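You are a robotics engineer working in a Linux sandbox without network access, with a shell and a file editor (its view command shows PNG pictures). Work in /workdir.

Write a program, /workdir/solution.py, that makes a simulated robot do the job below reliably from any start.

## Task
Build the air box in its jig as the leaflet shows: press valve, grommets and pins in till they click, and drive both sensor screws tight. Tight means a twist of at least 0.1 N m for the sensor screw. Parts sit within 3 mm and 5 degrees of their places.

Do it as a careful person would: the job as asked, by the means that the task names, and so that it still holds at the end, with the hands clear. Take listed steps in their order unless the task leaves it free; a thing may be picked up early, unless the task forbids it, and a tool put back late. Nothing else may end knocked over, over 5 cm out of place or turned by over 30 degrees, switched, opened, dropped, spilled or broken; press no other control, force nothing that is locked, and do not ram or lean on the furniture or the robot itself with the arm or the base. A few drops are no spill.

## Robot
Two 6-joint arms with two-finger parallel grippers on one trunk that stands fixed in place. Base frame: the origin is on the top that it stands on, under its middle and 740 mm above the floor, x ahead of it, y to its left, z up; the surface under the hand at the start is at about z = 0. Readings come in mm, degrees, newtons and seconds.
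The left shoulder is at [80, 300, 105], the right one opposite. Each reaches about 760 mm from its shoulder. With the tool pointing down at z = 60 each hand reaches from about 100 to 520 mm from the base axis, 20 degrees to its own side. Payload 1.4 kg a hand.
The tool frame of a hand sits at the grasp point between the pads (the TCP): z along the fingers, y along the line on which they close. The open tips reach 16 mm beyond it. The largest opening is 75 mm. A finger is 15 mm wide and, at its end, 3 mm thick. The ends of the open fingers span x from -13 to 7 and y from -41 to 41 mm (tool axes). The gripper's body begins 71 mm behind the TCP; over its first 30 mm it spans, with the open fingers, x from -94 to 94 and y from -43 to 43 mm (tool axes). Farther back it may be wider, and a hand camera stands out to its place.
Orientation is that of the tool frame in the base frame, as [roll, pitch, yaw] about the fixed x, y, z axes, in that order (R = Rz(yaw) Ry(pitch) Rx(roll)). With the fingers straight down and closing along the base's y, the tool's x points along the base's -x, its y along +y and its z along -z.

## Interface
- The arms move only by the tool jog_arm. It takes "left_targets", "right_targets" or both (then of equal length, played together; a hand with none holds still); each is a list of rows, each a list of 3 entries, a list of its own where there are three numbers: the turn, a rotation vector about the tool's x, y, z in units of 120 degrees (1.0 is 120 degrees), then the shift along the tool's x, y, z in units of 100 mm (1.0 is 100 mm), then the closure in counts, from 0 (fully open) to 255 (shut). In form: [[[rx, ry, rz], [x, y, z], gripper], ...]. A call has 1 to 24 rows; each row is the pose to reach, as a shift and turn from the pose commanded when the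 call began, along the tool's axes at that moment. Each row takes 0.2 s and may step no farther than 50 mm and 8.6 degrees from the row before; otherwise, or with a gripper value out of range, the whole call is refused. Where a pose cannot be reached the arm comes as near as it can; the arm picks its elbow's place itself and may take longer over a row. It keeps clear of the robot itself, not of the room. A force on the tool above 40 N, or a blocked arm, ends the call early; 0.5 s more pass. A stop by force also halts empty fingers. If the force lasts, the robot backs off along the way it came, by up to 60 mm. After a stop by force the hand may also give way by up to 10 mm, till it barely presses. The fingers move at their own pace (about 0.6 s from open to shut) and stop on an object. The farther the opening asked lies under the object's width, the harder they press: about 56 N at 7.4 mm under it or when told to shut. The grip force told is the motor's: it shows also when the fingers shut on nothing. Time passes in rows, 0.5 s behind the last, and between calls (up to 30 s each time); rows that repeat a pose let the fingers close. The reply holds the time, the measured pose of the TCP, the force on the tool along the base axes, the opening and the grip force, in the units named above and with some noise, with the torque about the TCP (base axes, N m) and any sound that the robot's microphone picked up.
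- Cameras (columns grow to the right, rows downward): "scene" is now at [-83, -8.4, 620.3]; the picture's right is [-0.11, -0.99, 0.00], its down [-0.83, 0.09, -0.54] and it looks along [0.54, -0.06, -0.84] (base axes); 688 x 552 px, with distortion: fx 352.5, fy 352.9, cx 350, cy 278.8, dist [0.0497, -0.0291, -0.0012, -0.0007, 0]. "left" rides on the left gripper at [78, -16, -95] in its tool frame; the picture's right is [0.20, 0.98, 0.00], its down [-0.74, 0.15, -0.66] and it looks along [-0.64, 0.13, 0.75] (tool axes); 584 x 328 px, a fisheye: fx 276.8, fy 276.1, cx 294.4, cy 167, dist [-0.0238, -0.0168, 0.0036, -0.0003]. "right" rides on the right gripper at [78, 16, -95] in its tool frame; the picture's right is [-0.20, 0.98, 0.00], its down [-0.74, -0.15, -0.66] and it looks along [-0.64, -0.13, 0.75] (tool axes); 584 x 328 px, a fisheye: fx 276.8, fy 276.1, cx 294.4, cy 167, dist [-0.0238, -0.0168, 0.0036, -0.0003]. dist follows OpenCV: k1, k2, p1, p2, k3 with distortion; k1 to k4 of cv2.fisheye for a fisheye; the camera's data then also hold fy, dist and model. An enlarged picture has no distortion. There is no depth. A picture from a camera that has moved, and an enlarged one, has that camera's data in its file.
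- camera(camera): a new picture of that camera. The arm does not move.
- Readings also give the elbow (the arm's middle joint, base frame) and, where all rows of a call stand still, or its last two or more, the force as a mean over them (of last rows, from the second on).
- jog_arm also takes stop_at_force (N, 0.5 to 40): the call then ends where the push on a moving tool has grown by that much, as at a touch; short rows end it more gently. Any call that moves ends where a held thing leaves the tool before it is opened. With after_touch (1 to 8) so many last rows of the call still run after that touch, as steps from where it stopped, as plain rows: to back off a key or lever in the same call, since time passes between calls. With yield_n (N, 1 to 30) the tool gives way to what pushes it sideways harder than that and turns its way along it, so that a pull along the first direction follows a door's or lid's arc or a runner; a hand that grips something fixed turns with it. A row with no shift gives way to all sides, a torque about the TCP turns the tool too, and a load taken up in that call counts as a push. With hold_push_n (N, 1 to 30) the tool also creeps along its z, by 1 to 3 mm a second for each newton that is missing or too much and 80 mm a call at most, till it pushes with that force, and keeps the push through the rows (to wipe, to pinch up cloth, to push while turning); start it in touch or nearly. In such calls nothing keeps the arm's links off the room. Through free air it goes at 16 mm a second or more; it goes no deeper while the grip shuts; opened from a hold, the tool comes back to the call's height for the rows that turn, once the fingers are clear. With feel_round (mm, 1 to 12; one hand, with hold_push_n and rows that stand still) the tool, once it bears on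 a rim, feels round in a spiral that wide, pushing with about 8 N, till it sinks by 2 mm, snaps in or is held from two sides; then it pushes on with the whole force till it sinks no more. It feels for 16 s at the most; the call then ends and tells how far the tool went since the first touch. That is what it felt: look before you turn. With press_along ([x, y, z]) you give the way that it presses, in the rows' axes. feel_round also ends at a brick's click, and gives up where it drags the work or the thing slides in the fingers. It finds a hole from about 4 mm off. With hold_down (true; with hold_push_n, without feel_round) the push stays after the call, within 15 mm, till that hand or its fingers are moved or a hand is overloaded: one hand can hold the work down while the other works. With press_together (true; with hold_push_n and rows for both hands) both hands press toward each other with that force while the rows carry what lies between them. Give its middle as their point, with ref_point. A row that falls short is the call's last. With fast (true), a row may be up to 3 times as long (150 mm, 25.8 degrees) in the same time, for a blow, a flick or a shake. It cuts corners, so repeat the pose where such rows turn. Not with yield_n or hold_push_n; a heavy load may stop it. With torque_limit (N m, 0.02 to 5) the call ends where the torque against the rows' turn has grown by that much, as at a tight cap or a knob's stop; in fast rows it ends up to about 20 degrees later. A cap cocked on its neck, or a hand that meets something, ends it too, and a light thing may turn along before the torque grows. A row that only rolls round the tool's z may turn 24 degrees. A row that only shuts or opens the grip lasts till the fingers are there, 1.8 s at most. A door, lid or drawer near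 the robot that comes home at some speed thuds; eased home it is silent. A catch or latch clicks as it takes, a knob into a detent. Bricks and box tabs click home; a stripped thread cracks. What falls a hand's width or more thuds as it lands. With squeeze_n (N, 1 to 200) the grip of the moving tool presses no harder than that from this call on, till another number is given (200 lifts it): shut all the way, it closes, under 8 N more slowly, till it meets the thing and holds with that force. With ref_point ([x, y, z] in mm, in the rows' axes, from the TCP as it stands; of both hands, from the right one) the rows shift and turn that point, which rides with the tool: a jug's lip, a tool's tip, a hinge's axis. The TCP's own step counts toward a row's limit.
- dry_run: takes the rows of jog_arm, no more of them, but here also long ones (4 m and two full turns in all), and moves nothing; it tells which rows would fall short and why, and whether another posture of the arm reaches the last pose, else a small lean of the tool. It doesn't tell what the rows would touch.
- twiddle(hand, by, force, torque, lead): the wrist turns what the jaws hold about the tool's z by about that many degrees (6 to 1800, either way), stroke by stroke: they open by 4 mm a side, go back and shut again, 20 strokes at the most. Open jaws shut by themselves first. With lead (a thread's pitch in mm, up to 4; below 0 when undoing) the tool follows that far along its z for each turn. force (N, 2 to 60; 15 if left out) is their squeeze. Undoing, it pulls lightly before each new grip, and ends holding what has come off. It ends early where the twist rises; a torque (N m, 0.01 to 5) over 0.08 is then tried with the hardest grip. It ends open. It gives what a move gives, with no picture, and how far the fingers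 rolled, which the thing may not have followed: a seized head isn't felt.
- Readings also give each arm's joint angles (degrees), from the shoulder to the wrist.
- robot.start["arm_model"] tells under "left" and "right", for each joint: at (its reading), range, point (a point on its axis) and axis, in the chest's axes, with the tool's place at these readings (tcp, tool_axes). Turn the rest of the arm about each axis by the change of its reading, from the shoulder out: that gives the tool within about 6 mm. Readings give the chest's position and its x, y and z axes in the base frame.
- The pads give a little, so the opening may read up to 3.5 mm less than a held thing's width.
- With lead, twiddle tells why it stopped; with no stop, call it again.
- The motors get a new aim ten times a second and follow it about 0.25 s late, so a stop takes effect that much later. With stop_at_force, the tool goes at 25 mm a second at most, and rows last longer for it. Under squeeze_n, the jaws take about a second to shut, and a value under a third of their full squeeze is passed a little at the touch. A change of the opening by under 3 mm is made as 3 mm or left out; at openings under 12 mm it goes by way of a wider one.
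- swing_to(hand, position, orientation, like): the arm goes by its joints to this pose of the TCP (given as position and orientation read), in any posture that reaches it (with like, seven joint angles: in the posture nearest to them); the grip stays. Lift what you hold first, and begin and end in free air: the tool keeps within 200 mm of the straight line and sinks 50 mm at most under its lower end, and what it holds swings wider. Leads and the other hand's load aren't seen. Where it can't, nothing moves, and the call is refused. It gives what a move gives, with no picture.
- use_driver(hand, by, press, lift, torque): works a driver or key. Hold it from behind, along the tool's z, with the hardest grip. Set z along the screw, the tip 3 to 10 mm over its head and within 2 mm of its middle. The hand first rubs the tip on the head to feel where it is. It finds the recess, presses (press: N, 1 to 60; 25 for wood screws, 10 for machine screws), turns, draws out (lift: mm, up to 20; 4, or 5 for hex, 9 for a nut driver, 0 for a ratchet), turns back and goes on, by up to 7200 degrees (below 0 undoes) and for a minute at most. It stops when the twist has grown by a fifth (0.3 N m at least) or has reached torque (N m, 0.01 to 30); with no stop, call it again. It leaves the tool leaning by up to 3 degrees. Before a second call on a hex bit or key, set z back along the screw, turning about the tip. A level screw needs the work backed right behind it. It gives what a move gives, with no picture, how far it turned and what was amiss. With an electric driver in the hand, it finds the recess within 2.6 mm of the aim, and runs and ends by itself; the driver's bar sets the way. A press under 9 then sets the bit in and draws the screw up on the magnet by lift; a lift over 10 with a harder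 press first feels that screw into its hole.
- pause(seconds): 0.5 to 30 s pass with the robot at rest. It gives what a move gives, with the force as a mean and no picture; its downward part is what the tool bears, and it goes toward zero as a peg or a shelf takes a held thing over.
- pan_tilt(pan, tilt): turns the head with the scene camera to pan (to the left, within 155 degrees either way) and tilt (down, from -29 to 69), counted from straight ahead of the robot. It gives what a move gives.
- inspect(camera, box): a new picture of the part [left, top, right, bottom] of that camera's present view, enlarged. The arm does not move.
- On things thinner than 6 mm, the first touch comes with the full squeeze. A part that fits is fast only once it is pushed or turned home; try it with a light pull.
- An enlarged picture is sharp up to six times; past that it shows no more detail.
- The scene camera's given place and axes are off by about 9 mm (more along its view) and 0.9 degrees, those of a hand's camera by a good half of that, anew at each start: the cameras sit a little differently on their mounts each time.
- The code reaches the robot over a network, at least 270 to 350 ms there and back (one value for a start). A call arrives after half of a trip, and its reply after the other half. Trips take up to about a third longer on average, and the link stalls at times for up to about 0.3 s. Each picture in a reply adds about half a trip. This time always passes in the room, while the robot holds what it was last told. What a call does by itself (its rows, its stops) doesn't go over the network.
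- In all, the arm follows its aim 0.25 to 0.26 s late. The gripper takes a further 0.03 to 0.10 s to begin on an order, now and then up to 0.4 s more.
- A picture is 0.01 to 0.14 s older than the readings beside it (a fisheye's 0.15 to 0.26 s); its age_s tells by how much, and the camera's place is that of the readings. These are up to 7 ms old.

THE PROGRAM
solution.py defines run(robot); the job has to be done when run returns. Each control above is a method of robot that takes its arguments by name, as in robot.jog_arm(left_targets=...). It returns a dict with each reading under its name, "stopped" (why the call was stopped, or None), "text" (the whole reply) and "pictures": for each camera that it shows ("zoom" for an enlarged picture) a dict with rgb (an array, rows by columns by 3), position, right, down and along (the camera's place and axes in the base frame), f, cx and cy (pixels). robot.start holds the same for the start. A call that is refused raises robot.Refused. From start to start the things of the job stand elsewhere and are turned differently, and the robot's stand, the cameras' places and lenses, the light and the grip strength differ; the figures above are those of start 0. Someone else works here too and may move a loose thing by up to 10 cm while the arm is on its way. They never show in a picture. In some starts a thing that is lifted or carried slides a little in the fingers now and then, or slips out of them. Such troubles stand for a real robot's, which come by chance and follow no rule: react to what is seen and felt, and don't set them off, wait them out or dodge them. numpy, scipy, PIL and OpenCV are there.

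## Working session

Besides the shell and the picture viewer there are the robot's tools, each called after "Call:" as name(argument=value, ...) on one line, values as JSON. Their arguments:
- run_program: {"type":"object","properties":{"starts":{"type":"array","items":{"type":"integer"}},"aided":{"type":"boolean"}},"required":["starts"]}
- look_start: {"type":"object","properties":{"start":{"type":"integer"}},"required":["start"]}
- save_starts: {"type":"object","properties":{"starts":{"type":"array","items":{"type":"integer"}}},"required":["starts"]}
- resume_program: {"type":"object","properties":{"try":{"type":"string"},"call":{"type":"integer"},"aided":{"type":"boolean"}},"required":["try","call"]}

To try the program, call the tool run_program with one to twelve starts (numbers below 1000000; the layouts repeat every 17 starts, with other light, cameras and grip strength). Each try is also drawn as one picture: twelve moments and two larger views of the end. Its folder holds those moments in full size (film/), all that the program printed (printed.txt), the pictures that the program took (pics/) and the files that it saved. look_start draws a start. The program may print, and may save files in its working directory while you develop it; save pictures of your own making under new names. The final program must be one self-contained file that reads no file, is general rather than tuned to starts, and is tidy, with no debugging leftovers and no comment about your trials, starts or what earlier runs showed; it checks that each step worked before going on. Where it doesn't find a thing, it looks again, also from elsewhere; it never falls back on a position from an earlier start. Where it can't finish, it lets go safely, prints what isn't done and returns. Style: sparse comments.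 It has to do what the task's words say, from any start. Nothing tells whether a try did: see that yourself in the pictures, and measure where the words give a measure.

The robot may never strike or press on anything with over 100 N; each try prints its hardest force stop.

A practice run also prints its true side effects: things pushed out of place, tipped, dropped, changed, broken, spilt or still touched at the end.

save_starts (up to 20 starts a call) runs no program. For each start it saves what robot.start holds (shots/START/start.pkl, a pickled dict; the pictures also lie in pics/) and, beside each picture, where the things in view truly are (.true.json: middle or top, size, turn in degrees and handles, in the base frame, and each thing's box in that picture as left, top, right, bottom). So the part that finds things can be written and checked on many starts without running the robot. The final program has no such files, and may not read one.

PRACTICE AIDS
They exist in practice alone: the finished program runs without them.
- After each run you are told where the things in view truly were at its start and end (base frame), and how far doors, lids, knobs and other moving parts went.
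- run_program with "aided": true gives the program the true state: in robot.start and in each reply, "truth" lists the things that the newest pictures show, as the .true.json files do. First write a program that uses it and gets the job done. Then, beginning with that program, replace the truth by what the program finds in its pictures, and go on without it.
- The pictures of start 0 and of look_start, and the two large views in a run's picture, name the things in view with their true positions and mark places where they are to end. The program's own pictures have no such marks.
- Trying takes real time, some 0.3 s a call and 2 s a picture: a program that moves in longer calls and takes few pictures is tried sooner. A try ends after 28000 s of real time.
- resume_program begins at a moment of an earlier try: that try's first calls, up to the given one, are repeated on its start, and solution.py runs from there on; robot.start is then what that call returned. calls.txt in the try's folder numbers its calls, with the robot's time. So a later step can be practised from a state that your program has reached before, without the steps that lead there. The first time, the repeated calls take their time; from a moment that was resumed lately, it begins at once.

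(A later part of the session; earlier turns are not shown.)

```bash
cd /workdir; cat src/f_plan.py
```

```text
# ---------------------------------------------------------------- grips

TIP = np.array([[6.5, 0, 15.5], [-4, 0, 15.5], [-7.5, 0, 12]])
PAD = np.array([1., 0, 8])
PAD_RIM = np.linspace([(6.6, 0, 9), *TIP], [*TIP, (-29, 0, -12.3)], 60).reshape(-1, 3)
# Round parts as radius and height of the head, and radius and length of the shank.
HEADS = {'valve': (11, 11, 7, 7.2), 'grommet': (14.5, 10.8, 10, 11), 'pin': (8, 13, 4, 16), 'screw': (5.4, 4.1, 2.9, 14)}
NARROW = 5
ROUND_SCREW, STROKE_STEP = 2 * HEADS['screw'][0] + NARROW, 4


def hand_outline():
    """Points on the shut hand and wrist as x, y, z, the finger that carries them and their class of margin."""
    points = []
    for z in np.r_[15.5, 12:-13:-4, -20:-61:-8]:
        back, front, thick = (np.interp(-z, -FINGER[:, 0], FINGER[:, k]) for k in (1, 2, 3))
        points += [(x, side * y, z, side, 1 + (z < -15)) for x in np.linspace(back, front, 2 + (z > 15) + 2 * (z < -15))
                   for y in (0, thick) for side in (-1, 1)]
    points += [(x, y, z, 0, 3) for x in np.linspace(-94, 12, 6) for y in np.linspace(-43, 43, 5) for z in (-66, -95)]
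    points += [(x, y, z, 0, 3) for x, z in ((35, -85), (55, -85), (78, -90), (95, -88), (106, -108), (95, -128))
               for y in (-34, -11, 11, 34)]
    points += [(30 * math.cos(t) - 44, 30 * math.sin(t), z, 0, 3) for t in np.arange(8) * math.pi / 4
               for z in (-115, -140, -165)]
    return np.array(points)


HAND = hand_outline()


def hand_points(opening):
    return HAND[:, :3] + np.multiply.outer(np.multiply.outer(opening / 2, HAND[:, 3]), (0, 1, 0))


def opening_for(kind, width):
    return np.minimum(width + (16 if kind in LARGE else 10 if kind == 'screw' else 12), OPEN)


class Grips:
    """Tool poses in a part's frame with their widths and costs, and the turns that leave the part the same."""

    def __init__(self, grips, turns=(0,), clear_of=None):
        if clear_of:
            grips = [g for g in grips if clear_of.distance(apply(g[0], hand_points(g[1] + 8))).min() > 1]
        self.poses, self.widths, self.costs = map(np.array, zip(*grips))
        self.angles, self.turns = turns, np.array([pose(R=rz(a)) for a in turns])


def reaching(R, centre, beyond):
    """A tool pose with its pads at a point on a lying part's axis and its tips no farther than beyond past the axis."""
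    tool = centre - R @ PAD
    side = np.sign(R[0, 2])
    tool[0] -= side * max(0, (side * (tool + TIP @ R.T)[:, 0]).max() - beyond)
    return pose(tool, R)


def round_grips(radius, height, shank, length):
    """Grips across a round head from all angles, and some across the shank or end to end that only serve to carry."""
    grips, flat = [], height < 5
    beyond = radius - min(2, .15 * radius)
    ways = [(lean, beyond, 0.) for lean in range(-175, 181, 5)] + [(lean, 2.8, 1.5) for lean in range(30, 60, 5) if flat]
    for lean, past, cost in ways:
        T = reaching(ry(180 + lean), np.array([0, 0, height / 2]), past)
        tips = apply(T, TIP)[:, 2]
        T[2, 3] += max(0, (-4 if flat else 2) - tips.min()) * (abs(lean) < 70)
        T[2, 3] -= max(0, tips.max() - height + 2) * (abs(lean) > 110)
        grips.append((T, 2 * radius, cost))
    past = shank if flat else beyond
    for flip in (0, 180):
        endwise = reaching(ry(90) @ rz(90 + flip), np.array([0, 0, (height - length) / 2]), past - 1)
        grips += [(endwise @ pose((-x, 0, 0)), height + length, 5 + x) for x in (0, 3.5)]
        if length > 12:
            grips += [(reaching(ry(90 + lean) @ rz(flip), np.array([0, 0, -.62 * length]), past - .7), 2 * shank, 6.)
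                      for lean in (-30, -15, 0, 15)]
    return Grips(grips, np.arange(0, 360, 7.5 if flat else 15))


def side_grips(centre, width, turn, floor, most, cost=0., depths=(0,)):
    """Grips that close level across a place, leaning by up to most either way, with the tips above floor."""
    grips = []
    for flip, depth, lean in itertools.product((0, 180), depths, np.arange(-most, most + 1, 7.5)):
        R = rz(turn + flip) @ ry(180 + lean)
        tool = centre - R @ (PAD - depth * UP)
        tool[2] += max(0, floor - (tool + TIP @ R.T)[:, 2].min())
        grips.append((pose(tool, R), width, cost - .1 * depth))
    return grips


def touching(lean):
    """The shut fingers with their lowest corner on the origin."""
    R = ry(180 + lean)
    tool = -R @ (np.interp(lean, (-10, 10), TIP[:2, 0]), 0, TIP[0, 2])
    return pose(tool - (tool + TIP @ R.T)[:, 2].min() * UP, R)


GRIPS = {kind: round_grips(*sizes) for kind, sizes in HEADS.items()}
GRIPS['housing'] = Grips(
    [g for a in (-1, 1) for g in side_grips(np.array([0, 65.8 * a, 60]), 3.6, 0, 57, 37.5)
     + side_grips(np.array([96.5 * a, 0, 60]), 3.2, 90, 57, 37.5, 3)] + side_grips(np.array([0, 83, 26]), 38, 90, 10, 7.5, 4),
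    clear_of=SHAPES['housing'])
GRIPS['filter'] = Grips(side_grips(np.array([0, 0, 46]), 12, 0, 41, 52.5)
                        + side_grips(np.array([0, 0, 46]), 50, 90, 41, 52.5, 1), (0, 180), SHAPES['filter'])
GRIPS['cover'] = Grips(side_grips(np.array([-6, 0, 50]), 36, 0, 42, 60) + side_grips(np.array([54, 0, 65]), 44, 90, 59, 60, 1.5),
                       clear_of=SHAPES['cover'])
GRIPS['sensor'] = Grips(side_grips(np.array([0, 0, 14]), 23.2, 90, 7, 90, 0, (0, -5))
                        + side_grips(np.array([0, -6.2, 14]), 34.5, 0, 7, 90, 1, (0, -5)))
TOUCHES = Grips([(touching(lean), 0, 0.) for lean in range(-50, 51, 10)], np.arange(0, 360, 15))


def resting(kind, R):
    """A part turned by R, standing on a level plane with its middle over the origin."""
    shape = SHAPES[kind]
    return pose(np.r_[-(R @ shape.middle)[:2], -(shape.corners @ R[2]).min()], R)


def stable_turns(shape, centre):
    faces = np.unique(ConvexHull(shape.corners).equations.round(3), axis=0)
    feet = centre - faces[:, :3] * (faces @ np.r_[centre, 1])[:, None]
    downs = faces[(feet @ faces[:, :3].T + faces[:, 3]).max(1) < .2, :3]
    return [turn_onto(down + [1e-6, 0, 0], -UP) for down in downs]


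RESTS = {kind: [resting(kind, R) for R in turns] for kind, turns in dict(
    **dict.fromkeys(PLATES + LARGE, [rz(0)]), sensor=stable_turns(SHAPES['sensor'], np.array([0, -1, 7.])),
    valve=map(ry, (0, 180, 90, 77, 64)), grommet=map(ry, (0, 180, 90, 78, 66)), pin=map(ry, (90, 180)),
    screw=map(ry, (78, 180))).items()}

# ---------------------------------------------------------------- room to move

MARGINS, GAPS = (0, 1, 4, 10, 25), np.array([0, 0, 2, 5, 40])
RISE = pose(UP) - pose()
CORNER, CELLS = np.array([-400, -1100]), np.array([1400, 2200])


def relief(thing):
    """The heights of a thing on the grid of cells, as its first cell and a patch."""
    corners = apply(thing.T, thing.shape.corners)
    first = np.floor(corners[:, :2].min(0)).astype(int) - 1
    patch = np.zeros(np.ceil(corners[:, :2].max(0)).astype(int) + 2 - first, np.float32)
    for planes, ball in zip(thing.shape.planes, thing.shape.balls):
        normals = planes[:, :3] @ thing.T[:3, :3].T
        ends, rise = planes[:, 3] + normals @ thing.T[:3, 3] + .3, np.where(np.abs(normals[:, 2]) < 1e-5, 1e-5, normals[:, 2])
        centre = apply(thing.T, ball[:3])[:2] - first
        (x0, y0), (x1, y1) = np.maximum(centre - ball[3] - 1, 0).astype(int), np.minimum(centre + ball[3] + 2, patch.shape).astype(int)
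        x, y = np.ogrid[x0 + first[0]:x1 + first[0], y0 + first[1]:y1 + first[1]]
        z = ((ends - normals[:, 0] * x[..., None]) - normals[:, 1] * y[..., None]) / rise
        top, bottom = z[..., rise > 0].min(-1), z[..., rise < 0].max(-1)
        patch[x0:x1, y0:y1] = np.maximum(patch[x0:x1, y0:y1], np.where(top >= bottom, top - .3, 0))
    return first - CORNER, patch


class Ground:
    """How high things stand on the bench, widened by each of the margins."""

    def __init__(self, things, unknown):
        heights = unknown.copy()
        for thing in things:
            if thing.relief is None or norm(between(thing.relief[0], thing.T)) > .3:
                thing.relief = thing.T, *relief(thing)
            _, (x, y), patch = thing.relief
            if min(x, y) >= 0 and np.all(np.add((x, y), patch.shape) <= CELLS):
                area = heights[x:x + patch.shape[0], y:y + patch.shape[1]]
                np.maximum(area, patch, out=area)
        heights = np.int16(10 * heights + .5)
        self.tenths = np.array([cv2.dilate(heights, np.ones((2 * m + 1,) * 2)) for m in MARGINS])

    def height(self, points, margin=1):
        x, y = np.moveaxis(np.clip(np.round(points[..., :2]).astype(int) - CORNER, 0, CELLS - 1), -1, 0)
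        return self.tenths[margin, x, y] / 10

    def clearance(self, arm, q, opening, load=None, care=0):
        """How far the arm at each of these readings is from touching the bench or itself; care shifts the margins."""
        frames = arm.frames(q)
        tool = frames[-1]
        hand = hand_points(np.broadcast_to(opening, len(q)))
        classes = HAND[:, 4].astype(int)
        if load is not None:
            hand = np.concatenate([hand, np.broadcast_to(load, (len(q), *load.shape))], 1)
            classes = np.r_[classes, np.ones(len(load), int)]
        points = hand @ tool[:, :3, :3].transpose(0, 2, 1) + tool[:, None, :3, 3]
        gaps = points[..., 2] - self.height(points, np.minimum(classes + care, 4)) - GAPS[classes]
        elbow, wrist, knuckle = (frame[:, None, :3, 3] for frame in frames[2:5])
        motor = knuckle - np.array([[35], [68]]) * frames[3][:, None, :3, 0]
        limbs = np.concatenate([elbow, (elbow + wrist) / 2, wrist, knuckle, motor], 1)
        out = np.minimum(gaps.min(1), (limbs[..., 2] - self.height(limbs, 4) - GAPS[4]).min(1))
        return np.minimum(out, crowding(arm, q) - 50)


def crowding(arm, q):
    """How near the hand comes to the middle of the arm's own links or its foot, or the arm to the pole."""
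    frames = arm.frames(q)
    points = HAND[HAND[:, 2] > -130, :3][::3] @ frames[-1][:, :3, :3].transpose(0, 2, 1) + frames[-1][:, None, :3, 3]
    foot, shoulder, elbow, wrist = (frame[:, None, :3, 3] for frame in frames[:4])
    limbs = np.concatenate([*np.linspace(shoulder, elbow, 4), *np.linspace(elbow, wrist, 7)], 1)
    out = np.minimum(norm(points[..., :2], axis=-1).min(1) + 12, norm(limbs[..., :2], axis=-1).min(1) - 35)
    for a, b in ((foot * (1, 1, 0), foot), (shoulder, elbow), (elbow, wrist)):
        t = np.clip(np.sum((points - a) * (b - a), -1) / np.sum((b - a) ** 2, -1), 0, 1)
        out = np.minimum(out, norm(points - a - t[..., None] * (b - a), axis=-1).min(1))
    for posture in arm.refused:
        out[norm((q - posture) * (1, 1, 1, .7, .7, .4), axis=1) < 7] = 0
    return out


def climb(arm, q, heights):
    """Postures above q, leaning outward and drawn in as far as the wrist needs."""
    T, (out, axis) = arm.frames(q)[-1], rz(q[0]).T[:2]
    changes = sorted(itertools.product(range(0, 70, 2), (0, 15, 30, 60, 90)), key=lambda c: c[0] + c[1])
    poses = np.array([pose(T[:3, 3] - pull * out, rot(-lean * axis) @ T[:3, :3]) for lean, pull in changes])
    postures = [q]
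    for height in heights:
        options = arm.reach(poses + height * RISE)
        options = options[leeway(options) > min(5, leeway(q) - .1)]
        postures.append(options[0] if len(options) else postures[-1])
    return postures


def resample(corners, step):
    """Joint angles along a chain of postures, about a step of the hand apart, and the way gone at each."""
    corners = np.array(corners)
    way = np.r_[0, np.cumsum(1e-6 + norm(np.diff(corners, axis=0) * (7, 7, 6, 5, 5, 4.5), axis=1))]
    at = step(way[-1]) if callable(step) else np.linspace(0, way[-1], int(way[-1] / step) + 2)
    return np.array([np.interp(at, way, c) for c in corners.T]).T, at


def route(arm, start, goal, ground, opening, load):
    """A chain of postures that stays well clear of everything once it has left its ends, or as clear as can be; or None."""
    heights = (15, 30, 50, 75, 105, 140, 180, 230)
    up, down = climb(arm, start, heights), climb(arm, goal, heights)
    ends = min(ground.clearance(arm, np.array([start, goal]), opening, load).min(), 0) - .5

    def chains():
        yield [up[:a + 1] + down[b::-1] for a in range(len(up)) for b in range(len(down))]
        middle = np.array([-5, 85, 65, 0, 0.])
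        vias = [[np.r_[start[0], middle], np.r_[goal[0], middle]]]
        vias += [[q] for q in np.where(arm.chance.random((60, 6)) < .5, up[4], down[4]) + arm.chance.normal(0, 12, (60, 6))
                 if leeway(q) > 5 and ground.clearance(arm, q[None], opening, load, 3) > 30]
        yield [up[:a + 1] + via + down[b::-1] for via in vias[:25] for a, b in ((1, 1), (3, 3), (5, 5), (8, 8), (1, 5), (5, 1))]

    fallbacks = [(0., None)]
    for options in chains():
        for chain in sorted(options, key=lambda c: resample(c, 1e3)[1][-1]):
            path, _ = resample(chain, 14)
            tips = arm.frames(path)[-1][:, :3, 3]
            aside = np.minimum(*(norm((tips - end) * (1, 1, .05), axis=1) for end in tips[[0, -1]]))
            spare = ground.clearance(arm, path, opening, load) - ends
            wide = np.where(aside < 40, 99, ground.clearance(arm, path, opening, load, 3))
            if np.all(spare >= np.minimum(.4 * aside, 15)) and np.all(wide > np.minimum(30, .3 * aside)):
                return chain
            if np.all(spare >= np.minimum(.1 * aside, 4)):
                fallbacks.append((np.min(spare / (np.minimum(aside, 60) + 1)), chain))
    return max(fallbacks, key=lambda f: f[0])[1]


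def grip_costs(arm, kind, T, ground, push=0., lift=30., grips=None, slack=0.):
    """What each grip, in each of the part's turns, costs with the part at T; inf where it can't be had."""
    grips = grips or GRIPS[kind]
    tools = T @ grips.turns[None] @ grips.poses[:, None]
    costs = np.full(tools.shape[:2], np.inf)
    k, s = np.nonzero((tools[..., 2, 2] < -.1) & (np.abs(tools[..., 2, 1]) < .45))
    tools = tools[k, s]
    q = arm.reach(tools)
    room = np.minimum(leeway(q), leeway(arm.reach(tools + lift * RISE)) + 2)
    if push:
        room = np.minimum(room, leeway(q + wind_up(arm.frames(q), -push * UP, tools[:, :3, 3])) + 2)
    keep = room > 3
    if keep.any():
        k, s, q, room, tools = (x[keep] for x in (k, s, q, room, tools))
        gap, tight = ground.clearance(arm, q, opening_for(kind, grips.widths[k])), np.zeros(len(q))
        for spare in (NARROW, 1):
            short = gap < -slack
            if short.any():
                gap[short] = ground.clearance(arm, q[short], grips.widths[k[short]] + spare, care=-1)
                tight += short * (1 + (spare < NARROW))
        if len(grips.poses) == 1:
            gap = np.minimum(gap, ground.clearance(arm, q, grips.widths[k] + 1, care=-1) + 1)
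        lean = np.arccos(np.clip(-tools[:, 2, 2], -1, 1)) / DEG
        sight = np.linspace(PAD, arm.eye[:3, 3], 14)[2:] @ tools[:, :3, :3].transpose(0, 2, 1) + tools[:, None, :3, 3]
        blind = np.any(ground.height(sight, 0) > sight[..., 2] + 8, 1)
        if kind in LARGE:
            blind = blind + np.maximum(.6 - unit(sight[:, -1] - sight[:, 0])[:, 2], 0)
        costs[k, s] = np.where(gap < -slack, np.inf, grips.costs[k] / 2 + (lean / 35) ** 2 + 40 * tools[:, 2, 1] ** 2
                               + 8 / room + .5 / (.3 + np.maximum(gap, 0)) - 2 * np.minimum(gap, 0)
                               + 3 * tight + 5 * blind + np.maximum(110 - crowding(arm, q), 0) / 8
                               + np.maximum(48 - q[:, 2], 0) / 5)
    return costs


def cheapest_way(arms, kind, start, goals, stops, ground, ready, slack):
    """The legs (arm, grip, where to) that bring a part to one of its goals, by way of stops if need be.

    A goal is (cost, pose, push, lift); a stop is (pose at which it is let go, pose in which it comes to rest).
    The arm that is ready is preferred; slack is how far the first grip may cut into the margins.
    """
    def costs(T, *how, **options):
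        return np.concatenate([grip_costs(arm, kind, T, ground, *how, **options).min(1) + arm.handicap[kind]
                               + (arm is not ready) for arm in arms])

    leave, enter = [costs(start, slack=slack)], [np.inf]
    finish = np.array([goal[0] + costs(*goal[1:]) for goal in goals])
    best = [(0., [])]
    for extra in ([], stops):
        for release, rest in extra:
            enter.append(costs(release))
            leave.append(costs(rest) if np.isfinite(enter[-1]).any() else enter[-1])
            best.append((np.inf, []))
        for _ in range(3 * bool(extra)):
            reached = np.array([total + c for (total, _), c in zip(best, leave)])
            for n in range(1, len(best)):
                i, k = np.unravel_index(np.argmin(reached + enter[n]), reached.shape)
                if reached[i, k] + enter[n][k] + 6 < best[n][0]:
                    best[n] = reached[i, k] + enter[n][k] + 6, best[i][1] + [(k, extra[n - 1][0])]
        totals = np.array([total + c for (total, _), c in zip(best, leave)])[:, None] + finish
        i, g, k = np.unravel_index(np.argmin(totals), totals.shape)
        if totals[i, g, k] < 12 or extra is stops:
            break
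    if not np.isfinite(totals[i, g, k]):
        return None
    count = len(GRIPS[kind].poses)
    return totals[i, g, k], [(arms[k // count], k % count, T) for k, T in best[i][1] + [(k, goals[g][1])]]


def free_spots(ground, mat, radius, arms, keep_off, most):
    """Bare places on the mat where the arms work well, spread out, the roomiest first."""
    step = 4
    heights = ground.tenths[2, ::step, ::step] / 10
    room, tall = (step * cv2.distanceTransform(np.uint8(free), cv2.DIST_L2, 5) for free in (mat & (heights < 1), heights < 30))
    cells = np.argwhere(room > radius + 14)
    spots, room, tall = cells * step + CORNER, room[tuple(cells.T)], tall[tuple(cells.T)]
    reach = np.array([norm(spots - (60, 300 * arm.side), axis=1) for arm in arms])
    merit = (np.minimum(room - radius, 50) + .5 * np.minimum(tall, 120) + .6 * np.minimum(norm(spots - keep_off, axis=1), 230)
             - np.maximum(190 - norm(spots, axis=1), 0) - np.maximum(110 - spots[:, 0], 0))
    chosen = []
    for zone in itertools.islice(itertools.cycle([reach.max(0)] + list(reach)), most):
        value = merit - np.maximum(np.abs(zone - 290) - 50, 0)
        if len(value) and value.max() > 0:
            chosen.append(spots[value.argmax()])
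            merit = merit - 300 * np.maximum(1 - norm(spots - chosen[-1], axis=1) * math.sqrt(most) / 240, 0)
    return chosen


def stops_for(kind, spots):
    """Where a part may be set down on its way, as (pose when let go, pose at rest)."""
    yaws = range(0, 360, 45)
    if kind in ('valve', 'grommet'):
        poses = [(ry(0), ry(0))] + [(rz(yaw) @ ry(tilt), rz(yaw) @ ry(90)) for yaw in yaws for tilt in (90, 102)]
    elif kind in HEADS:
        poses = [(rz(yaw) @ RESTS[kind][0][:3, :3],) * 2 for yaw in yaws]
    else:
        poses = [(rz(yaw) @ R,) * 2 for yaw in yaws for R in [rx(0), rx(-90)][:1 + (kind == 'sensor')]]
    return [tuple(shifted(resting(kind, R), (*spot, 0)) for R in pair) for spot in spots for pair in poses]


def widest_stroke(arm, foot, ground, care):
    """The cost and the tool's poses of the best clockwise turn of the fingers round a screw that stands at foot.

    The more care, the farther the head is kept from the pads' edges, and the more level the fingers.
    """
    best, outward = (np.inf, None), unit(np.cross(foot - (60, 300 * arm.side, 0), UP))
    turns = np.array([pose(R=rz(-yaw)) for yaw in range(0, 360, STROKE_STEP)])
    tips = np.vstack([TIP + (0, 7, 0), TIP - (0, 7, 0)])
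    for lean, ahead, tilt in itertools.product([*range(-50, 51, 5), -7.5, -2.5, 2.5], (2, 3, 4, 5.5), (0, 2, 4, 8)):
        rim = PAD_RIM @ ry(180 + lean).T
        along, _, rises = (rim - rim[:, 2].min() * UP)[rim[:, 2] < rim[:, 2].min() + 1.5].T
        room, head = min(ahead, np.ptp(along) - ahead), along.min() + ahead
        if room < max(1.4, ahead - 1):
            continue
        rise = rises[np.abs(along - head) < .4].min()
        tools = pose(foot, rot(tilt * outward)) @ turns @ pose((-head, 0, -rim[:, 2].min()), ry(180 + lean))
        tools[:, 2, 3] = foot[2] - (tools[:, 2, :3] @ tips.T).min(1)
        q = arm.reach(tools)
        good = (leeway(q) > 1.5) & (leeway(arm.reach(tools + 9 * RISE)) > 0)
        if good.any():
            good[good] = (ground.clearance(arm, q[good], ROUND_SCREW - 2, care=-1) > -.6) & (crowding(arm, q[good]) > 75)
        for count in range(18, 4, -1):
            windows = (np.arange(len(tools))[:, None] + np.arange(count)) % len(tools)
            windows = windows[good[windows].all(1) & (np.abs(np.diff(q[windows], axis=1)).max((1, 2)) < 20)]
            if len(windows):
                ease = .2 * np.minimum(leeway(q)[windows].min(1), 8) - np.maximum(48 - q[windows, 2].min(1), 0) / 3
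                cost = care * (12 / room + 2 * rise + .3 * tilt) - ease.max() - 10 * math.log(count - 2.5)
                best = min(best, (cost, tools[windows[ease.argmax()]]), key=lambda b: b[0])
                break
    return best
```

```bash
cd /workdir; cat src/g_find.py; cat dev/h.py
```

```text
# ---------------------------------------------------------------- what is on the bench

MAT = np.array([-.38, -.15, 0], np.float32)
# Ranges of red and of blue against green, and of brightness against the mat, all on a log scale.
GREY = (-.14, .14), (-.14, .14)
COLOURS = dict(
    **dict.fromkeys(PLATES, (*GREY, (.15, 9))), housing=(*GREY, (-9, -.6)), cover=(*GREY, (-.6, .05)),
    filter=((.1, 9), (-9, -.2)), sensor=((-9, -.12), (.12, 9)), grommet=((.42, 9), (-.55, .1)),
    valve=((-9, -.5), (-9, -.36)), pin=((-.15, .42), (-9, -.6)), screw=GREY, mat=((-.62, -.17), (-.33, 0)))
SPOTS = np.stack(np.meshgrid(*[np.arange(2, n, 4.) + c for n, c in zip(CELLS, CORNER)], [0.], indexing='ij'), -1)[:, :, 0]


def tints(view):
    levels = np.log(cv2.blur(view.rgb, (3, 3)) + np.float32(4))
    return np.dstack([levels[..., 0] - levels[..., 1], levels[..., 2] - levels[..., 1], levels.mean(2)])


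def grey_point(view, otherwise=(0, 0, 0)):
    """What grey of the mat's brightness looks like in a picture that shows much of the mat."""
    tint = tints(view)
    green = (tint[..., 0] < -.17) & (tint[..., 1] > -.4) & (tint[..., 1] < .1) & (tint[..., 2] > 4.2)
    return np.median(tint[green], 0) - MAT if green.mean() > .03 else np.array(otherwise)


def coloured(view, kind, grey):
    tint = tints(view) - grey
    return np.all([(tint[..., k] > low) & (tint[..., k] < high) for k, (low, high) in enumerate(COLOURS[kind])], 0)


def widened(mask, pixels):
    return cv2.dilate(mask.astype(np.uint8), np.ones((2 * round(pixels) + 1,) * 2)) > 0


def marked(view, kind, grey, others):
    """The pixels that look like a kind of small part. Bare metal also has to show edges that nothing known accounts for."""
    mask = coloured(view, kind, grey)
    if kind == 'screw':
        scale, known = view.scale(view.ground(view.size / 2)), np.zeros_like(mask)
        for thing in others:
            u, v = view.project(apply(thing.T, view.visible(thing, others, 5000)[0])).round().astype(int).T
            known[v, u] = True
        mask &= widened((view.edge_distances().min(0) == 0) & ~widened(known, 1.6 * scale), 1.5 * scale)
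    return mask


def from_above(view, mask, height=0.):
    """A mask of the picture laid on the spots of the bench."""
    return cv2.remap(mask.astype(np.uint8), view.project(SPOTS + height * UP).astype(np.float32), None, cv2.INTER_NEAREST)


def peaks(values, radius, least):
    values = values.astype(np.float32)
    while values.max() > least:
        row, column = np.unravel_index(values.argmax(), values.shape)
        yield row, column
        cv2.circle(values, (int(column), int(row)), math.ceil(radius), 0, -1)


def doubt(kind):
    """How far a thing that was found by a coarse search may be off."""
    return spread((8, 8, 8, .7, .7, 2) if kind in PLATES else (4, 4, 1.5, .4, .4, 2) if kind in LARGE else (3, 3, .6, 2.5, 2.5, 8))


class Head:
    """The scene camera."""

    def __init__(self, robot):
        self.robot, self.lens = robot, robot.start['pictures']['scene']
        self.size, self.mount, self.T = np.array(self.lens['rgb'].shape[1::-1]), pose(), None

    def picture(self, centre=None, radius=0.):
        low, high = 0 * self.size, self.size
        if centre is not None:
            p = apply(inv(self.T), centre)
            half = self.size / 2 * np.clip(2 * self.lens['f'] * radius * norm(p) / p[2] ** 2 / self.size[1], 1 / 6, 1)
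            middle = np.clip((self.lens['cx'], self.lens['cy']) + self.lens['f'] * p[:2] / p[2], half, self.size - half)
            low, high = middle - half, middle + half
        zoom = self.robot.inspect(camera='scene', box=np.r_[low, high].tolist())['pictures']['zoom']
        self.T = camera_pose(zoom) @ self.mount
        return View(zoom, self.T)


class Bench:
    """The things on the bench, and where it is bare or taken up by something else."""

    def __init__(self, robot):
        self.head = Head(robot)
        self.things = [Thing(SHAPES['pole'], pose(), 'pole')]
        self.things += [Thing(SHAPES['base'], pose((60, 300 * side, 0), rz(90 - 90 * side)), 'base') for side in (1, -1)]
        self.unknown, self.mat = np.zeros(CELLS, np.float32), np.zeros(SPOTS.shape[:2], bool)
        self.table, self.fitted, self.mistakes = self.mat, [], []

    def all(self, *kinds):
        return [t for t in self.things if t.kind in kinds]

    def one(self, kind):
        return self.all(kind)[0]

    def loose(self, *kinds):
        return [t for t in self.all(*kinds) if t not in self.fitted]

    def missing(self, kind):
        return max(0, COUNTS.get(kind, 1) - len(self.all(kind)))

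    def ground(self, *without, extra=()):
        return Ground([t for t in [*self.things, *extra] if t not in without], self.unknown)

    def jostle(self):
        """The box has some play in the jig."""
        for part in set(self.fitted) & set(self.all(*LARGE, 'sensor')):
            part.cov = part.cov + spread((.7, .7, .1, .05, .05, 40 / part.shape.radius))

    def on_table(self, points):
        row, column = np.clip((points[..., :2] - CORNER) // 4, 0, np.array(self.table.shape) - 1).astype(int).T
        return self.table[row, column]

    def survey(self):
        """Checks the loose things from the head and looks for those that are missing."""
        wide = self.head.picture()
        grey = grey_point(wide)
        mat = from_above(wide, coloured(wide, 'mat', grey) & (tints(wide)[..., 2] > grey[2] - .7))
        self.find_table(mat)
        if not self.all(*PLATES):
            self.find_plates(wide, grey)
        for kinds in (LARGE, SMALL):
            for part in self.loose(*kinds):
                if not self.still_there(self.head.picture(part.middle, part.shape.radius + 15), part, grey):
                    self.things.remove(part)
            for kind in set(kinds) & set(LARGE):
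                if self.missing(kind):
                    self.find_large(wide, kind, grey)
        self.mat, self.unknown = (mat > 0) & self.table, 0 * self.unknown
        self.find_small(self.tiles(wide), self.head.picture, grey, skip=[
            p for p in self.mistakes if sum(norm(p - other) < 8 for other in self.mistakes) > 1])
        self.find_unknown(wide)

    def find_table(self, mat):
        _, labels, stats, _ = cv2.connectedComponentsWithStats(cv2.morphologyEx(mat, cv2.MORPH_OPEN, np.ones((7, 7))))
        cells = np.argwhere((stats[labels, cv2.CC_STAT_AREA] > 1500) & (labels > 0))[:, ::-1].astype(np.int32)
        if len(cells):
            self.table = self.table | (cv2.fillConvexPoly(0 * mat, cv2.convexHull(cells), 1) > 0)

    def find_unknown(self, wide):
        """Whatever else stands ahead on the bench counts as tall."""
        other = self.table & ~self.mat & (from_above(wide, ~widened(wide.covered(self.things), 2)) > 0) & (SPOTS[..., 0] > 300)
        other = cv2.morphologyEx(other.astype(np.uint8), cv2.MORPH_OPEN, np.ones((11, 11)))
        heights = np.minimum(16 * cv2.distanceTransform(other, cv2.DIST_L2, 3), 280)
        self.unknown = cv2.resize(heights, tuple(CELLS[::-1].tolist()))

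    def find_plates(self, wide, grey):
        """Finds the fixed plates, and from them and the arms' feet how the camera sits on the head."""
        given, bases, results = wide.T @ inv(self.head.mount), self.all('base'), []
        wide.cov = spread((8, 8, 18, .8, .8, .8), given)
        for wide.T in [given @ pose(depth * UP) for depth in sorted(range(-42, 43, 7), key=abs)] + scattered(given, wide.cov, 20):
            aim_view(wide, bases, self.things, 3.5, (-1, 0, 1))
            refine([(wide, base) for base in bases], [wide], self.things, (4, 3, 2, 1.5, 1), [given])
            results.append((np.mean([wide.support(base, self.things)[0] for base in bases]), wide.T))
            if results[-1][0] > .93:
                break
        wide.T = best_of(results, 1)[0]
        self.head.mount = inv(given) @ wide.T
        for kind in PLATES:
            self.find_large(wide, kind, grey)
        plates = self.all(*PLATES)
        if self.missing('jig'):
            self.things = [t for t in self.things if t not in plates]
            raise Setback('the jig is not in view')
        for plate in plates:
            plate.T = pose(wide.ground(wide.project(plate.T[:3, 3])), rz(heading(plate.T[:3, 0])))
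            plate.cov = spread((8, 8, .02, .01, .01, 2))
        refine([(wide, t) for t in plates + bases], [wide] + plates, self.things, means=[given] + [t.T for t in plates])
        self.head.mount = inv(given) @ wide.T
        pairs = [(self.head.picture(t.middle, t.shape.radius + 10), t) for t in plates + bases]
        views = [wide] + [view for view, _ in pairs]
        refine(pairs, [views] + plates, self.things, means=[given] + [t.T for t in plates])
        self.head.mount = inv(given) @ wide.T
        for plate in plates:
            plate.cov = spread((1.2, 1.2, .3, .1, .1, .3))

    def find_large(self, wide, kind, grey):
        shape, ground, results = SHAPES[kind], self.ground(), []
        mask = from_above(wide, coloured(wide, kind, grey) & ~wide.covered(self.all(*PLATES, *LARGE) if kind in PLATES else []),
                          shape.middle[2])
        density = cv2.blur(np.float32(mask * self.table * (SPOTS[..., 0] > 120) * (SPOTS[..., 0] < 680)), (27, 27))
        for cell in itertools.islice(peaks(density, 24, .25), 6):
            thing = Thing(shape, kind=kind)
            thing.cov, found = doubt(kind), []
            for level in {0, min(12, ground.height(SPOTS[cell]))}:
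                thing.T = shifted(RESTS[kind][0], SPOTS[cell] + level * UP)
                found += search(wide, thing, self.things, 45, range(0, 360, 5), 4)
            results.append((fit_best(wide, thing, self.things, best_of(found, 6)), thing))
        for _, thing in sorted(results, key=lambda r: -r[0])[:2]:
            view = self.head.picture(thing.middle, shape.radius + 15)
            flipped = thing.T @ pose(R=rz(180))
            found = [c for thing.T in (thing.T, flipped) for c in search(view, thing, self.things, 14, (-3, 0, 3), 2)]
            support = fit_best(view, thing, self.things, best_of(found, 4))
            if support > .5:
                thing.cov = spread((1.5, 1.5, .8, .3, .3, .7))
                return self.things.append(thing)

    def still_there(self, view, part, grey):
        support, count = view.support(part, self.things, 3)
        if count < 30:
            return True
        before, cov, part.cov = part.T, part.cov, doubt(part.kind)
        support = fit_best(view, part, self.things, best_of(search(view, part, self.things, 5), 1))
        part.cov = cov
        if norm(between(before, part.T)) < 3:
            part.T = before
        return support > .5 and (part.kind in LARGE or self.colour_share(view, part, grey, self.things) > .3)

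    def tiles(self, wide):
        """Enlarged pictures that cover the part of the bench within reach."""
        spots = SPOTS[self.table][::7]
        spots = spots[(norm(np.abs(spots[:, :2]) - (60, 300), axis=1) < 620) & (spots[:, 0] > 20) & (spots[:, 0] < 660)]
        spots = spots[wide.inside(wide.project(spots), 20)]
        while len(spots) > 40:
            shares = wide.project(spots) / self.head.size
            inside = distance.cdist(shares, shares[::5], 'chebyshev') < 1 / 7.5
            centre = spots[::5][inside.sum(0).argmax()]
            p = apply(inv(wide.T), centre)
            view = self.head.picture(centre, self.head.size[1] / 6 / wide.scale(centre) * p[2] / norm(p))
            spots = spots[~view.inside(view.project(spots), 25) & ~inside[:, inside.sum(0).argmax()]]
            view.maps.clear()
            yield view

    def find_small(self, views, closer, grey, fingers=(), skip=()):
        """Looks for the missing small parts in these views; closer gives a view of one place."""
        views = list(views) if any(map(self.missing, SMALL)) else []
        ground = self.ground(*self.all(*SMALL))
        for kind in filter(self.missing, SMALL):
            others, radius = [*self.things, *fingers], SHAPES[kind].radius
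            seeds = sorted((s for view in views for s in self.seeds(view, kind, grey, ground, others)), key=lambda s: -s[0])
            tried, found = [], []
            for _, point in seeds:
                if sum(s > (.62 if kind == 'screw' else .72) for s, _ in found) >= self.missing(kind) or len(tried) > 15:
                    break
                if all(norm(point - p) > .8 * radius for p in [*tried, *skip, *[t.middle for _, t in found]]):
                    tried.append(point)
                    view = closer(point, radius + 25)
                    support, thing = self.match(view, kind, view.project(point), ground, others)
                    rivals = [f for f in found if thing.overlaps(f[1])]
                    if (support > max([.5] + [s for s, _ in rivals]) and not any(map(thing.overlaps, self.all(*SMALL)))
                            and self.colour_share(view, thing, grey, others) > .3):
                        found = [f for f in found if f not in rivals] + [(support, thing)]
            self.things += best_of(found, self.missing(kind))

    def seeds(self, view, kind, grey, ground, others):
        """Points where a part of this kind may lie, each with its promise."""
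        shape, rest = SHAPES[kind], RESTS[kind][0]
        scale = view.scale(view.ground(view.size / 2))
        mask = np.float32(marked(view, kind, grey, others) & ~widened(view.covered(self.all(*SMALL, 'base', 'pole')), scale))
        if kind == 'screw':
            mask *= 1 - .5 * view.covered(self.all(*LARGE))
            known = coloured(view, 'mat', grey) | view.covered(self.all(*PLATES, *LARGE))
            mask *= cv2.blur(np.float32(known), (round(40 * scale),) * 2) > .75
        size = shape.radius * scale
        near, far = (cv2.GaussianBlur(mask, (0, 0), k * size) for k in (.5, 1.3))
        for row, column in itertools.islice(peaks(near - 1.3 * far, size, .06), 25):
            place = self.lying_at(view, (column, row), rest, shape, ground)[0]
            thing = Thing(shape, shifted(rest, place))
            if self.on_table(place) and 10 < place[0] < 680 and place[2] < 170:
                score = search(view, thing, others, .5 * shape.radius, range(0, 360, 24))[0][0] if kind == 'screw' else 0
                yield score + (near - 1.3 * far)[row, column] - .012 * min(place[2], 25), thing.middle
        view.maps.clear()

    @staticmethod
    def lying_at(view, pixel, rest, shape, ground):
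        """The places on which a resting thing shows at a pixel, the lowest first."""
        levels = np.arange(0, np.clip(view.T[2, 3] - 60, 1, 170))
        places = np.array([view.ground(pixel, level + apply(rest, shape.middle)[2]) for level in levels])
        places[:, 2] = ground.height(places)
        gaps = levels - places[:, 2]
        borne = np.abs(gaps) < .8
        borne[1:] &= ~borne[:-1]
        borne &= levels >= levels[gaps < -8].max(initial=0) - 8
        return places[borne][:3] if borne.any() else places[[np.abs(gaps).argmin()]]

    def match(self, view, kind, pixel, ground, others):
        """The likeliest pose of a small part that shows near a pixel, and how well the picture bears it out."""
        thing, results = Thing(SHAPES[kind], kind=kind), []
        thing.cov = doubt(kind)
        for reach in (.7, .35):
            starts = []
            for rest in RESTS[kind]:
                turns = [0] if kind in HEADS and abs(rest[2, 2]) > .95 else range(0, 360, 12)
                for place in self.lying_at(view, pixel, rest, thing.shape, ground):
                    thing.T = shifted(rest, place)
                    found = search(view, thing, others, reach * thing.shape.radius, turns, 3)
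                    starts += [(score - .15 * k, T) for k, (score, T) in enumerate(found)]
            for T in best_of(starts, 10):
                support = fit_best(view, thing, others, [T])
                shown = len(view.visible(thing, others)[0]) / (len(view.visible(thing, border=-999)[0]) + 1)
                points = apply(thing.T, thing.shape.points)
                astray = abs(np.percentile(ground.height(points) - points[:, 2], 98)) > 3.5
                results.append((support * min(1, .3 + shown) - .08 * astray - .002 * thing.middle[2], thing.T))
            support, thing.T = max(results, key=lambda r: r[0])
            pixel = view.project(thing.middle)
            if support < .35:
                break
        return support, thing

    @staticmethod
    def colour_share(view, thing, grey, others):
        points = apply(thing.T, .75 * view.visible(thing, others)[0] + .25 * thing.shape.middle)
        u, v = np.clip(view.project(points).round().astype(int), 0, view.size - 1).T
        return marked(view, thing.kind, grey, [t for t in others if t is not thing])[v, u].sum() / max(len(u), 20)
"""dev harness: logging, overlays, checkpoints"""
from lay import *
import os,time,gzip,traceback,resource
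T0=time.time(); R_=[None]
def fm(x):
    if isinstance(x,np.ndarray): return '['+' '.join(f'{v:.1f}' for v in x.ravel())+']'
    if isinstance(x,(float,np.floating)): return f'{x:.2f}'
    return str(x)
def log(*a):
    with open('log.txt','a') as f: print(f'{R_[0].n if R_[0] else 0:4d}',*map(fm,a),file=f)
def things_of(r):
    t=r.get('truth',[]); return t.get('things',[]) if isinstance(t,dict) else t
class Rec:
    def __init__(s,robot): s.robot=robot; s.start=robot.start; s.Refused=robot.Refused; s.n=0; s.last=robot.start; s.truth=[]; s.t=0; R_[0]=s
    def __getattr__(s,n):
        def f(**k):
            s.n+=1
            if time.time()-T0>LIMIT[0]: raise KeyboardInterrupt('time cap')
            r=getattr(s.robot,n)(**k); s.last=r; s.t=r.get('time_s',s.t)
            if n in('inspect','camera'): s.truth=things_of(r)
            return r
        return f
def tr(part,T=None):
    """truth minus belief"""
    T=part.T if T is None else T; m=apply(T,part.shape.middle)
    c=[t for t in R_[0].truth if NAMES.get(t['name'])==part.kind]
    if not c: return ''
    t=min(c,key=lambda t:norm(np.array(t['centre'])-m))
    tilt=angle(T[:3,2],UP)
    yaw='' if part.kind in HEADS else f" dyaw {wrap(t['yaw']-heading(T[:3,0])):.0f}"
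    return f"TRUE-est {fm(np.array(t['centre'])-m)} tilt {t['tilt']}/{tilt:.0f}{yaw}"
def snap(hand,view,tag):
    os.makedirs('ov',exist_ok=True); o=hand.around()
    cv2.imwrite(f'ov/{view.n:04d}_{tag}.jpg',overlay(view,[t for t in hand.bench.things if t.kind in SHAPES and t.kind not in('pole','base')]+o[-1:],o,1.4)[...,::-1],[1,85])
def around(cls,name,before=None,after=None):
    f=getattr(cls,name)
    def g(self,*a,**k):
        x=before(self,*a,**k) if before else None
        try: r=f(self,*a,**k)
        except Exception as e:
            if after: after(self,e,x,*a,**k)
            raise
        if after: after(self,r,x,*a,**k)
        return r
    setattr(cls,name,g)
def instrument(robot):
    ok=lambda r: not isinstance(r,Exception)
    around(Hand,'locate',lambda s,v,*a: s.camera()[0],lambda s,r,T,v,o,*a: ok(r) and log('      locate',s.name[0],between(T,v.T),*[f'{x.kind[:3]}{v.support(x,o)[0]:.2f}' for x in r]))
    def pic(s,v,x,*a):
        if not ok(v): return
        v.n=robot.n; s._v=v; os.makedirs('st',exist_ok=True)
        d={k:getattr(s,k) for k in ('name','x','P','q','way','eye','given_eye','grip','taken','grip_width','width','grey')}
        B=s.bench
        pickle.dump(dict(arm=d,held=B.things.index(s.held) if s.held else None,things=[(t.kind,t.T,t.cov,t in B.fitted) for t in B.things],truth=robot.truth,pic=dict(f=v.f,cx=v.c[0]+.5,cy=v.c[1]+.5)),open(f'st/{v.n:04d}.pkl','wb'))
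    around(Arm,'picture',None,pic)
    around(Hand,'look',None,lambda s,r,x,*a,**k: ok(r) and not a and snap(s,r,s.name[0]+'_look'))
    def seen(s,r,T,p):
        log('    see',p.kind,r if not ok(r) or not r else '',between(T,p.T),'sup',s._v.support(p,s.around())[0],tr(p)); snap(s,s._v,s.name[0]+'_see')
    around(Hand,'see_part',lambda s,p:p.T,seen)
    def gauged(s,r,x,v,p,home,hi):
        log('    gauge',p.kind,r,between(home,p.T),'sup',s._v.support(p,s.around())[0],tr(p)); snap(s,s._v,s.name[0]+'_gauge')
    around(Hand,'gauge',None,gauged)
    around(Hand,'see_grip',lambda s,v:s.grip,lambda s,r,G,v: (log('    grip',between(G,s.grip),'sup',s._v.support(s.held,s.around())[0] if s.held else r,'w',s.width,tr(s.held,s.T@s.grip) if s.held else ''),s._v is not v and snap(s,s._v,s.name[0]+'_grip')))
    around(Arm,'settle',None,lambda s,r,x,*a,**k: log('      settle',r))
    around(Hand,'find_eye',None,lambda s,r,x,v: log('      eye',r,between(s.given_eye,s.eye)))
    around(Hand,'calibrate',lambda s: log('  calibrate',s.name))
    around(Hand,'sweep',lambda s,p: log('  sweep',s.name,len(p),[k for k in SMALL if s.bench.missing(k)]))
    around(Hand,'pick',lambda s,p,k,sl: log('  pick',s.name,p.kind,'k',k,'at',p.middle,'tilt',round(angle(p.T[:3,2],UP)),*['slack',sl]*(sl>4)),lambda s,r,x,p,k,sl: not s.held and log('  pick ->',r,'w',s.width))
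    around(Hand,'way_in',None,lambda s,r,x,p,tool,w: ok(r) and log('    way_in lean',round(angle(tool[:3,2],-UP)),'aside',norm(r[0][:3,3]-tool[:3,3]),'spare',r[1]-w))
    around(Hand,'shut',None,lambda s,r,x: log('    shut',s.width))
    around(Hand,'set_down',lambda s,T: log('  set_down',T[:3,3],'tilt',round(angle(T[:3,2],UP))))
    around(Hand,'insert',lambda s,h,seat,g: log('  insert',seat.kind,'tilt',round(angle(g[:3,2],UP))))
    def now(s,tool,tip):
        keep=robot.truth; robot.truth=things_of(robot.last) or keep
        out=[apply(s.T,tip)-apply(tool,tip),between(tool,s.T)[3:],s.sounds.replace('heard: ',' '),tr(s.held,s.T@s.grip) if s.held else '']; robot.truth=keep
        return out
    around(Hand,'feel_way',lambda s,tool,seat,i,d: log('  feel_way',d,'ray',tool[:3,:3]@unit(PAD-s.eye[:3,3]),'lean',round(angle(tool[:3,2],-UP))),lambda s,r,*a: log('  feel_way ->',r,s.clicked))
    around(Hand,'tap',None,lambda s,r,x,tool,tip,d,u: log('    tap',*now(s,tool,tip)))
    around(Hand,'stir',None,lambda s,r,x,tool,tip,*a: log('    stir',*now(s,tool,tip)))
    around(Hand,'press',None,lambda s,r,x,tool,tip,most: log('    press',most,r,*now(s,tool,tip)))
    around(Hunch,'felt',None,lambda s,r,x,off,stop: log('   felt',off,'P',r,'err',s.weights@s.errors))
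    around(Hand,'push_down',lambda s,p,f,h: log('  push_down',s.name,p.kind,f,h))
    around(Hand,'turn_screw',lambda s,c,h,t,height,n,push,firm: log('  turn_screw',s.name,'h',height,'turn',n,'window',4*len(t)-4,'push',push,'tilt',round(max(abs(T[2,1]) for T in t)/DEG),'lean',round(angle(t[0][:3,2],-UP)*np.sign(t[0][2,0]))),lambda s,r,*a: log('  turn_screw ->',r))
    def stroked(s,r,x,path,opening,*a):
        e=between(s.model(path[-1],s.way)[0]@pose((1,0,14)),s.T@pose((1,0,14)))[:3]; cover=s.bench.one('cover'); p=apply(inv(cover.T),apply(s.T,TIP)); low=p[p[:,2].argmin()]-(0,0,FLANGE)
        t=min([(norm(np.array(t['centre'])-s.T[:3,3]),int(t['centre'][2]),int(t['yaw'])) for t in things_of(robot.last) if NAMES.get(t['name'])=='screw'],default=(0,))[1:]
        log('      back' if opening else '      stroke','w',s.width,'M',s.twist,'err',e,'tip',low,'F',np.array(robot.last.get(s.name+'_contact_force',[0.])),t,r)
    around(Hand,'stroke',None,stroked)
    around(Hand,'cant_in',None,lambda s,r,x,tool,d: log('    cant',*now(s,tool,s.grip[:3,3])))
    around(Job,'plan',lambda *a: time.process_time(),lambda s,r,t,p,g,sl: log('      plan',p.kind,p.middle,f'{time.process_time()-t:.1f}s',*([r[0]]+[f"{a.name[0]}{angle(GRIPS[p.kind].poses[k][:3,2],-UP):.0f}" for a,k,T in r[1]] if r and ok(r) else [r])))
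    def surveyed(s,r,x):
        log('  survey',r or '',*[f'MISSING {k}' for k in (*PLATES,*LARGE,*SMALL) if s.missing(k)])
        full=robot.truth
        for t in s.loose(*LARGE,*SMALL):
            robot.truth=s._truth; d=tr(t)
            c=[u for u in s._truth if NAMES.get(u['name'])==t.kind]
            if not c or min(norm(np.array(u['centre'])-t.middle) for u in c)>3: log('    found',t.kind,t.middle,d)
    around(Bench,'survey',None,surveyed)
    around(Bench,'find_table',lambda s,m: setattr(s,'_truth',robot.truth))
    def called(s,r,x,*a,**k):
        ex=[l for l in robot.last['text'].splitlines() if not l.startswith(('left_','right_','time_s','chest','head','truth','left joints','right joints','stops so far'))]
        if ex or not ok(r): log('    TEXT',str(ex[:3])[:200],r or '')
    around(Arm,'call',None,called)
    around(Job,'recover',lambda s: log('  recover'))
    import builtins; p=builtins.print
    def pr(*a,**k):
        if 'file' not in k:
            log('!!',*a)
            if sys.exc_info()[1]: log('   at',*[f.name for f in traceback.extract_tb(sys.exc_info()[2]) if f.name!='g']); isinstance(sys.exc_info()[1],Setback) or log('CRASH',traceback.format_exc()[-900:])
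        p(*a,**k)
    builtins.print=pr

import glob as G
def rundir(run): return f'/workdir/runs/{run}' if isinstance(run,str) else sorted(G.glob(f'/workdir/runs/*_start{run}'))[-1]
def picfile(run,n):
    run=rundir(run); calls=[int(l.split()[0]) for l in open(run+'/calls.txt') if 'inspect' in l]
    files=sorted(G.glob(run+'/pics/*_zoom.png'),key=lambda f:int(os.path.basename(f).split('_')[0]))
    return files[calls.index(n)-len(calls)]
def restore(run,n):
    file=picfile(run,n); run=rundir(run)
    d=pickle.load(open(f'{run}/st/{n:04d}.pkl','rb'))
    class R: start=pickle.load(open('/workdir/shots/0/start.pkl','rb'))
    job=Job(R); b=job.bench; b.things=[]
    for k,T,c,f in d['things']:
        t=Thing(SHAPES[k],T,k); t.cov=c; b.things.append(t)
        if f: b.fitted.append(t)
    h=job.hands[d['arm']['name']=='right']; h.__dict__.update(d['arm']); h.held=b.things[d['held']] if d['held'] is not None else None
    p=d['pic']; p['rgb']=cv2.imread(file)[...,::-1].copy()
    def picture(*a):
        v=View(p,None); v.T,v.cov,_=h.camera(); h._v=v; return v
    h.picture=picture; R_[0]=R; R.truth=d['truth']; R.n=n; h.job=job
    return h,picture()

class _P(pickle.Pickler):
    def persistent_id(s,o):
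        if isinstance(o,Rec): return 'robot'
        if isinstance(o,Shape):
            for k,v in SHAPES.items():
                if v is o: return k
        if isinstance(o,View): return 'none'
def checkpoint(robot,job,i):
    os.makedirs('cp',exist_ok=True)
    for t in job.bench.things: t.relief=None
    with gzip.open(f'cp/{i}.pkl','wb',1) as f: _P(f).dump((job,robot.n))
def load(robot,path):
    class U(pickle.Unpickler):
        def persistent_load(s,k): return robot if k=='robot' else None if k=='none' else SHAPES[k]
    return U(gzip.open(path)).load()
def verdict(robot):
    T=things_of(robot.inspect(camera='scene',box=[0,0,688,552]))
    s=int(os.getcwd().split('start')[-1].split('_')[0]); dx,dy=SHIFT[s%17]
    for t in T:
        if t['name'] in NAMES: log('END',NAMES[t['name']],np.array(t['centre'])-(335+dx,-100+dy,0),t['yaw'],t['tilt'],t['foot_top_z'])
def mosaic(robot,job):
    if not robot.start.get('truth'): return
    s=int(os.getcwd().split('start')[-1].split('_')[0]); f=f'/workdir/mos/{s}.pkl'
    if any(int(os.path.basename(g)[:-4])%17==s%17 for g in G.glob('/workdir/mos/*.pkl')): return
    job.recover(); tiles=[]; T=[]
    for b in [[0,0,688,552]]+[[x,y,x+120,y+96] for x in np.linspace(0,568,6).tolist() for y in (182,274,365,456)]:
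        r=robot.inspect(camera='scene',box=b); p=dict(r['pictures']['zoom']); p['rgb']=cv2.imencode('.png',p['rgb'])[1]; tiles.append((b,p)); T+=things_of(r)
    pickle.dump(dict(start=robot.start,truth=T,tiles=tiles),open(f,'wb'))
def main(robot,cp=None,last=99,skip=()):
    robot=Rec(robot); first=0
    if cp: job,robot.n=load(robot,cp); first=int(os.path.basename(cp)[:-4])
    else: job=Job(robot)
    for x in job.hands: x.__dict__.setdefault('squeeze',0)
    instrument(robot)
    try:
        for i,(name,step) in list(enumerate(job.steps()))[first:last+1]:
            if i in skip: continue
            if i==0: mosaic(robot,job)
            checkpoint(robot,job,i)
            log('STEP',i,name,f'robot {robot.t:.0f}s real {time.time()-T0:.0f}s cpu {time.process_time():.0f}s mem {resource.getrusage(0).ru_maxrss//1024}')
            if not job.persist(step,TRIES[0]): log('GAVE UP',name); break
        else: checkpoint(robot,job,i+1); log('STEP',i+1,'end',f'robot {robot.t:.0f}s real {time.time()-T0:.0f}s cpu {time.process_time():.0f}s')
        if last==99: job.finish()
        verdict(robot)
    except BaseException: log('CRASH',traceback.format_exc()[-1500:])
TRIES=[3]; LIMIT=[5400]
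```

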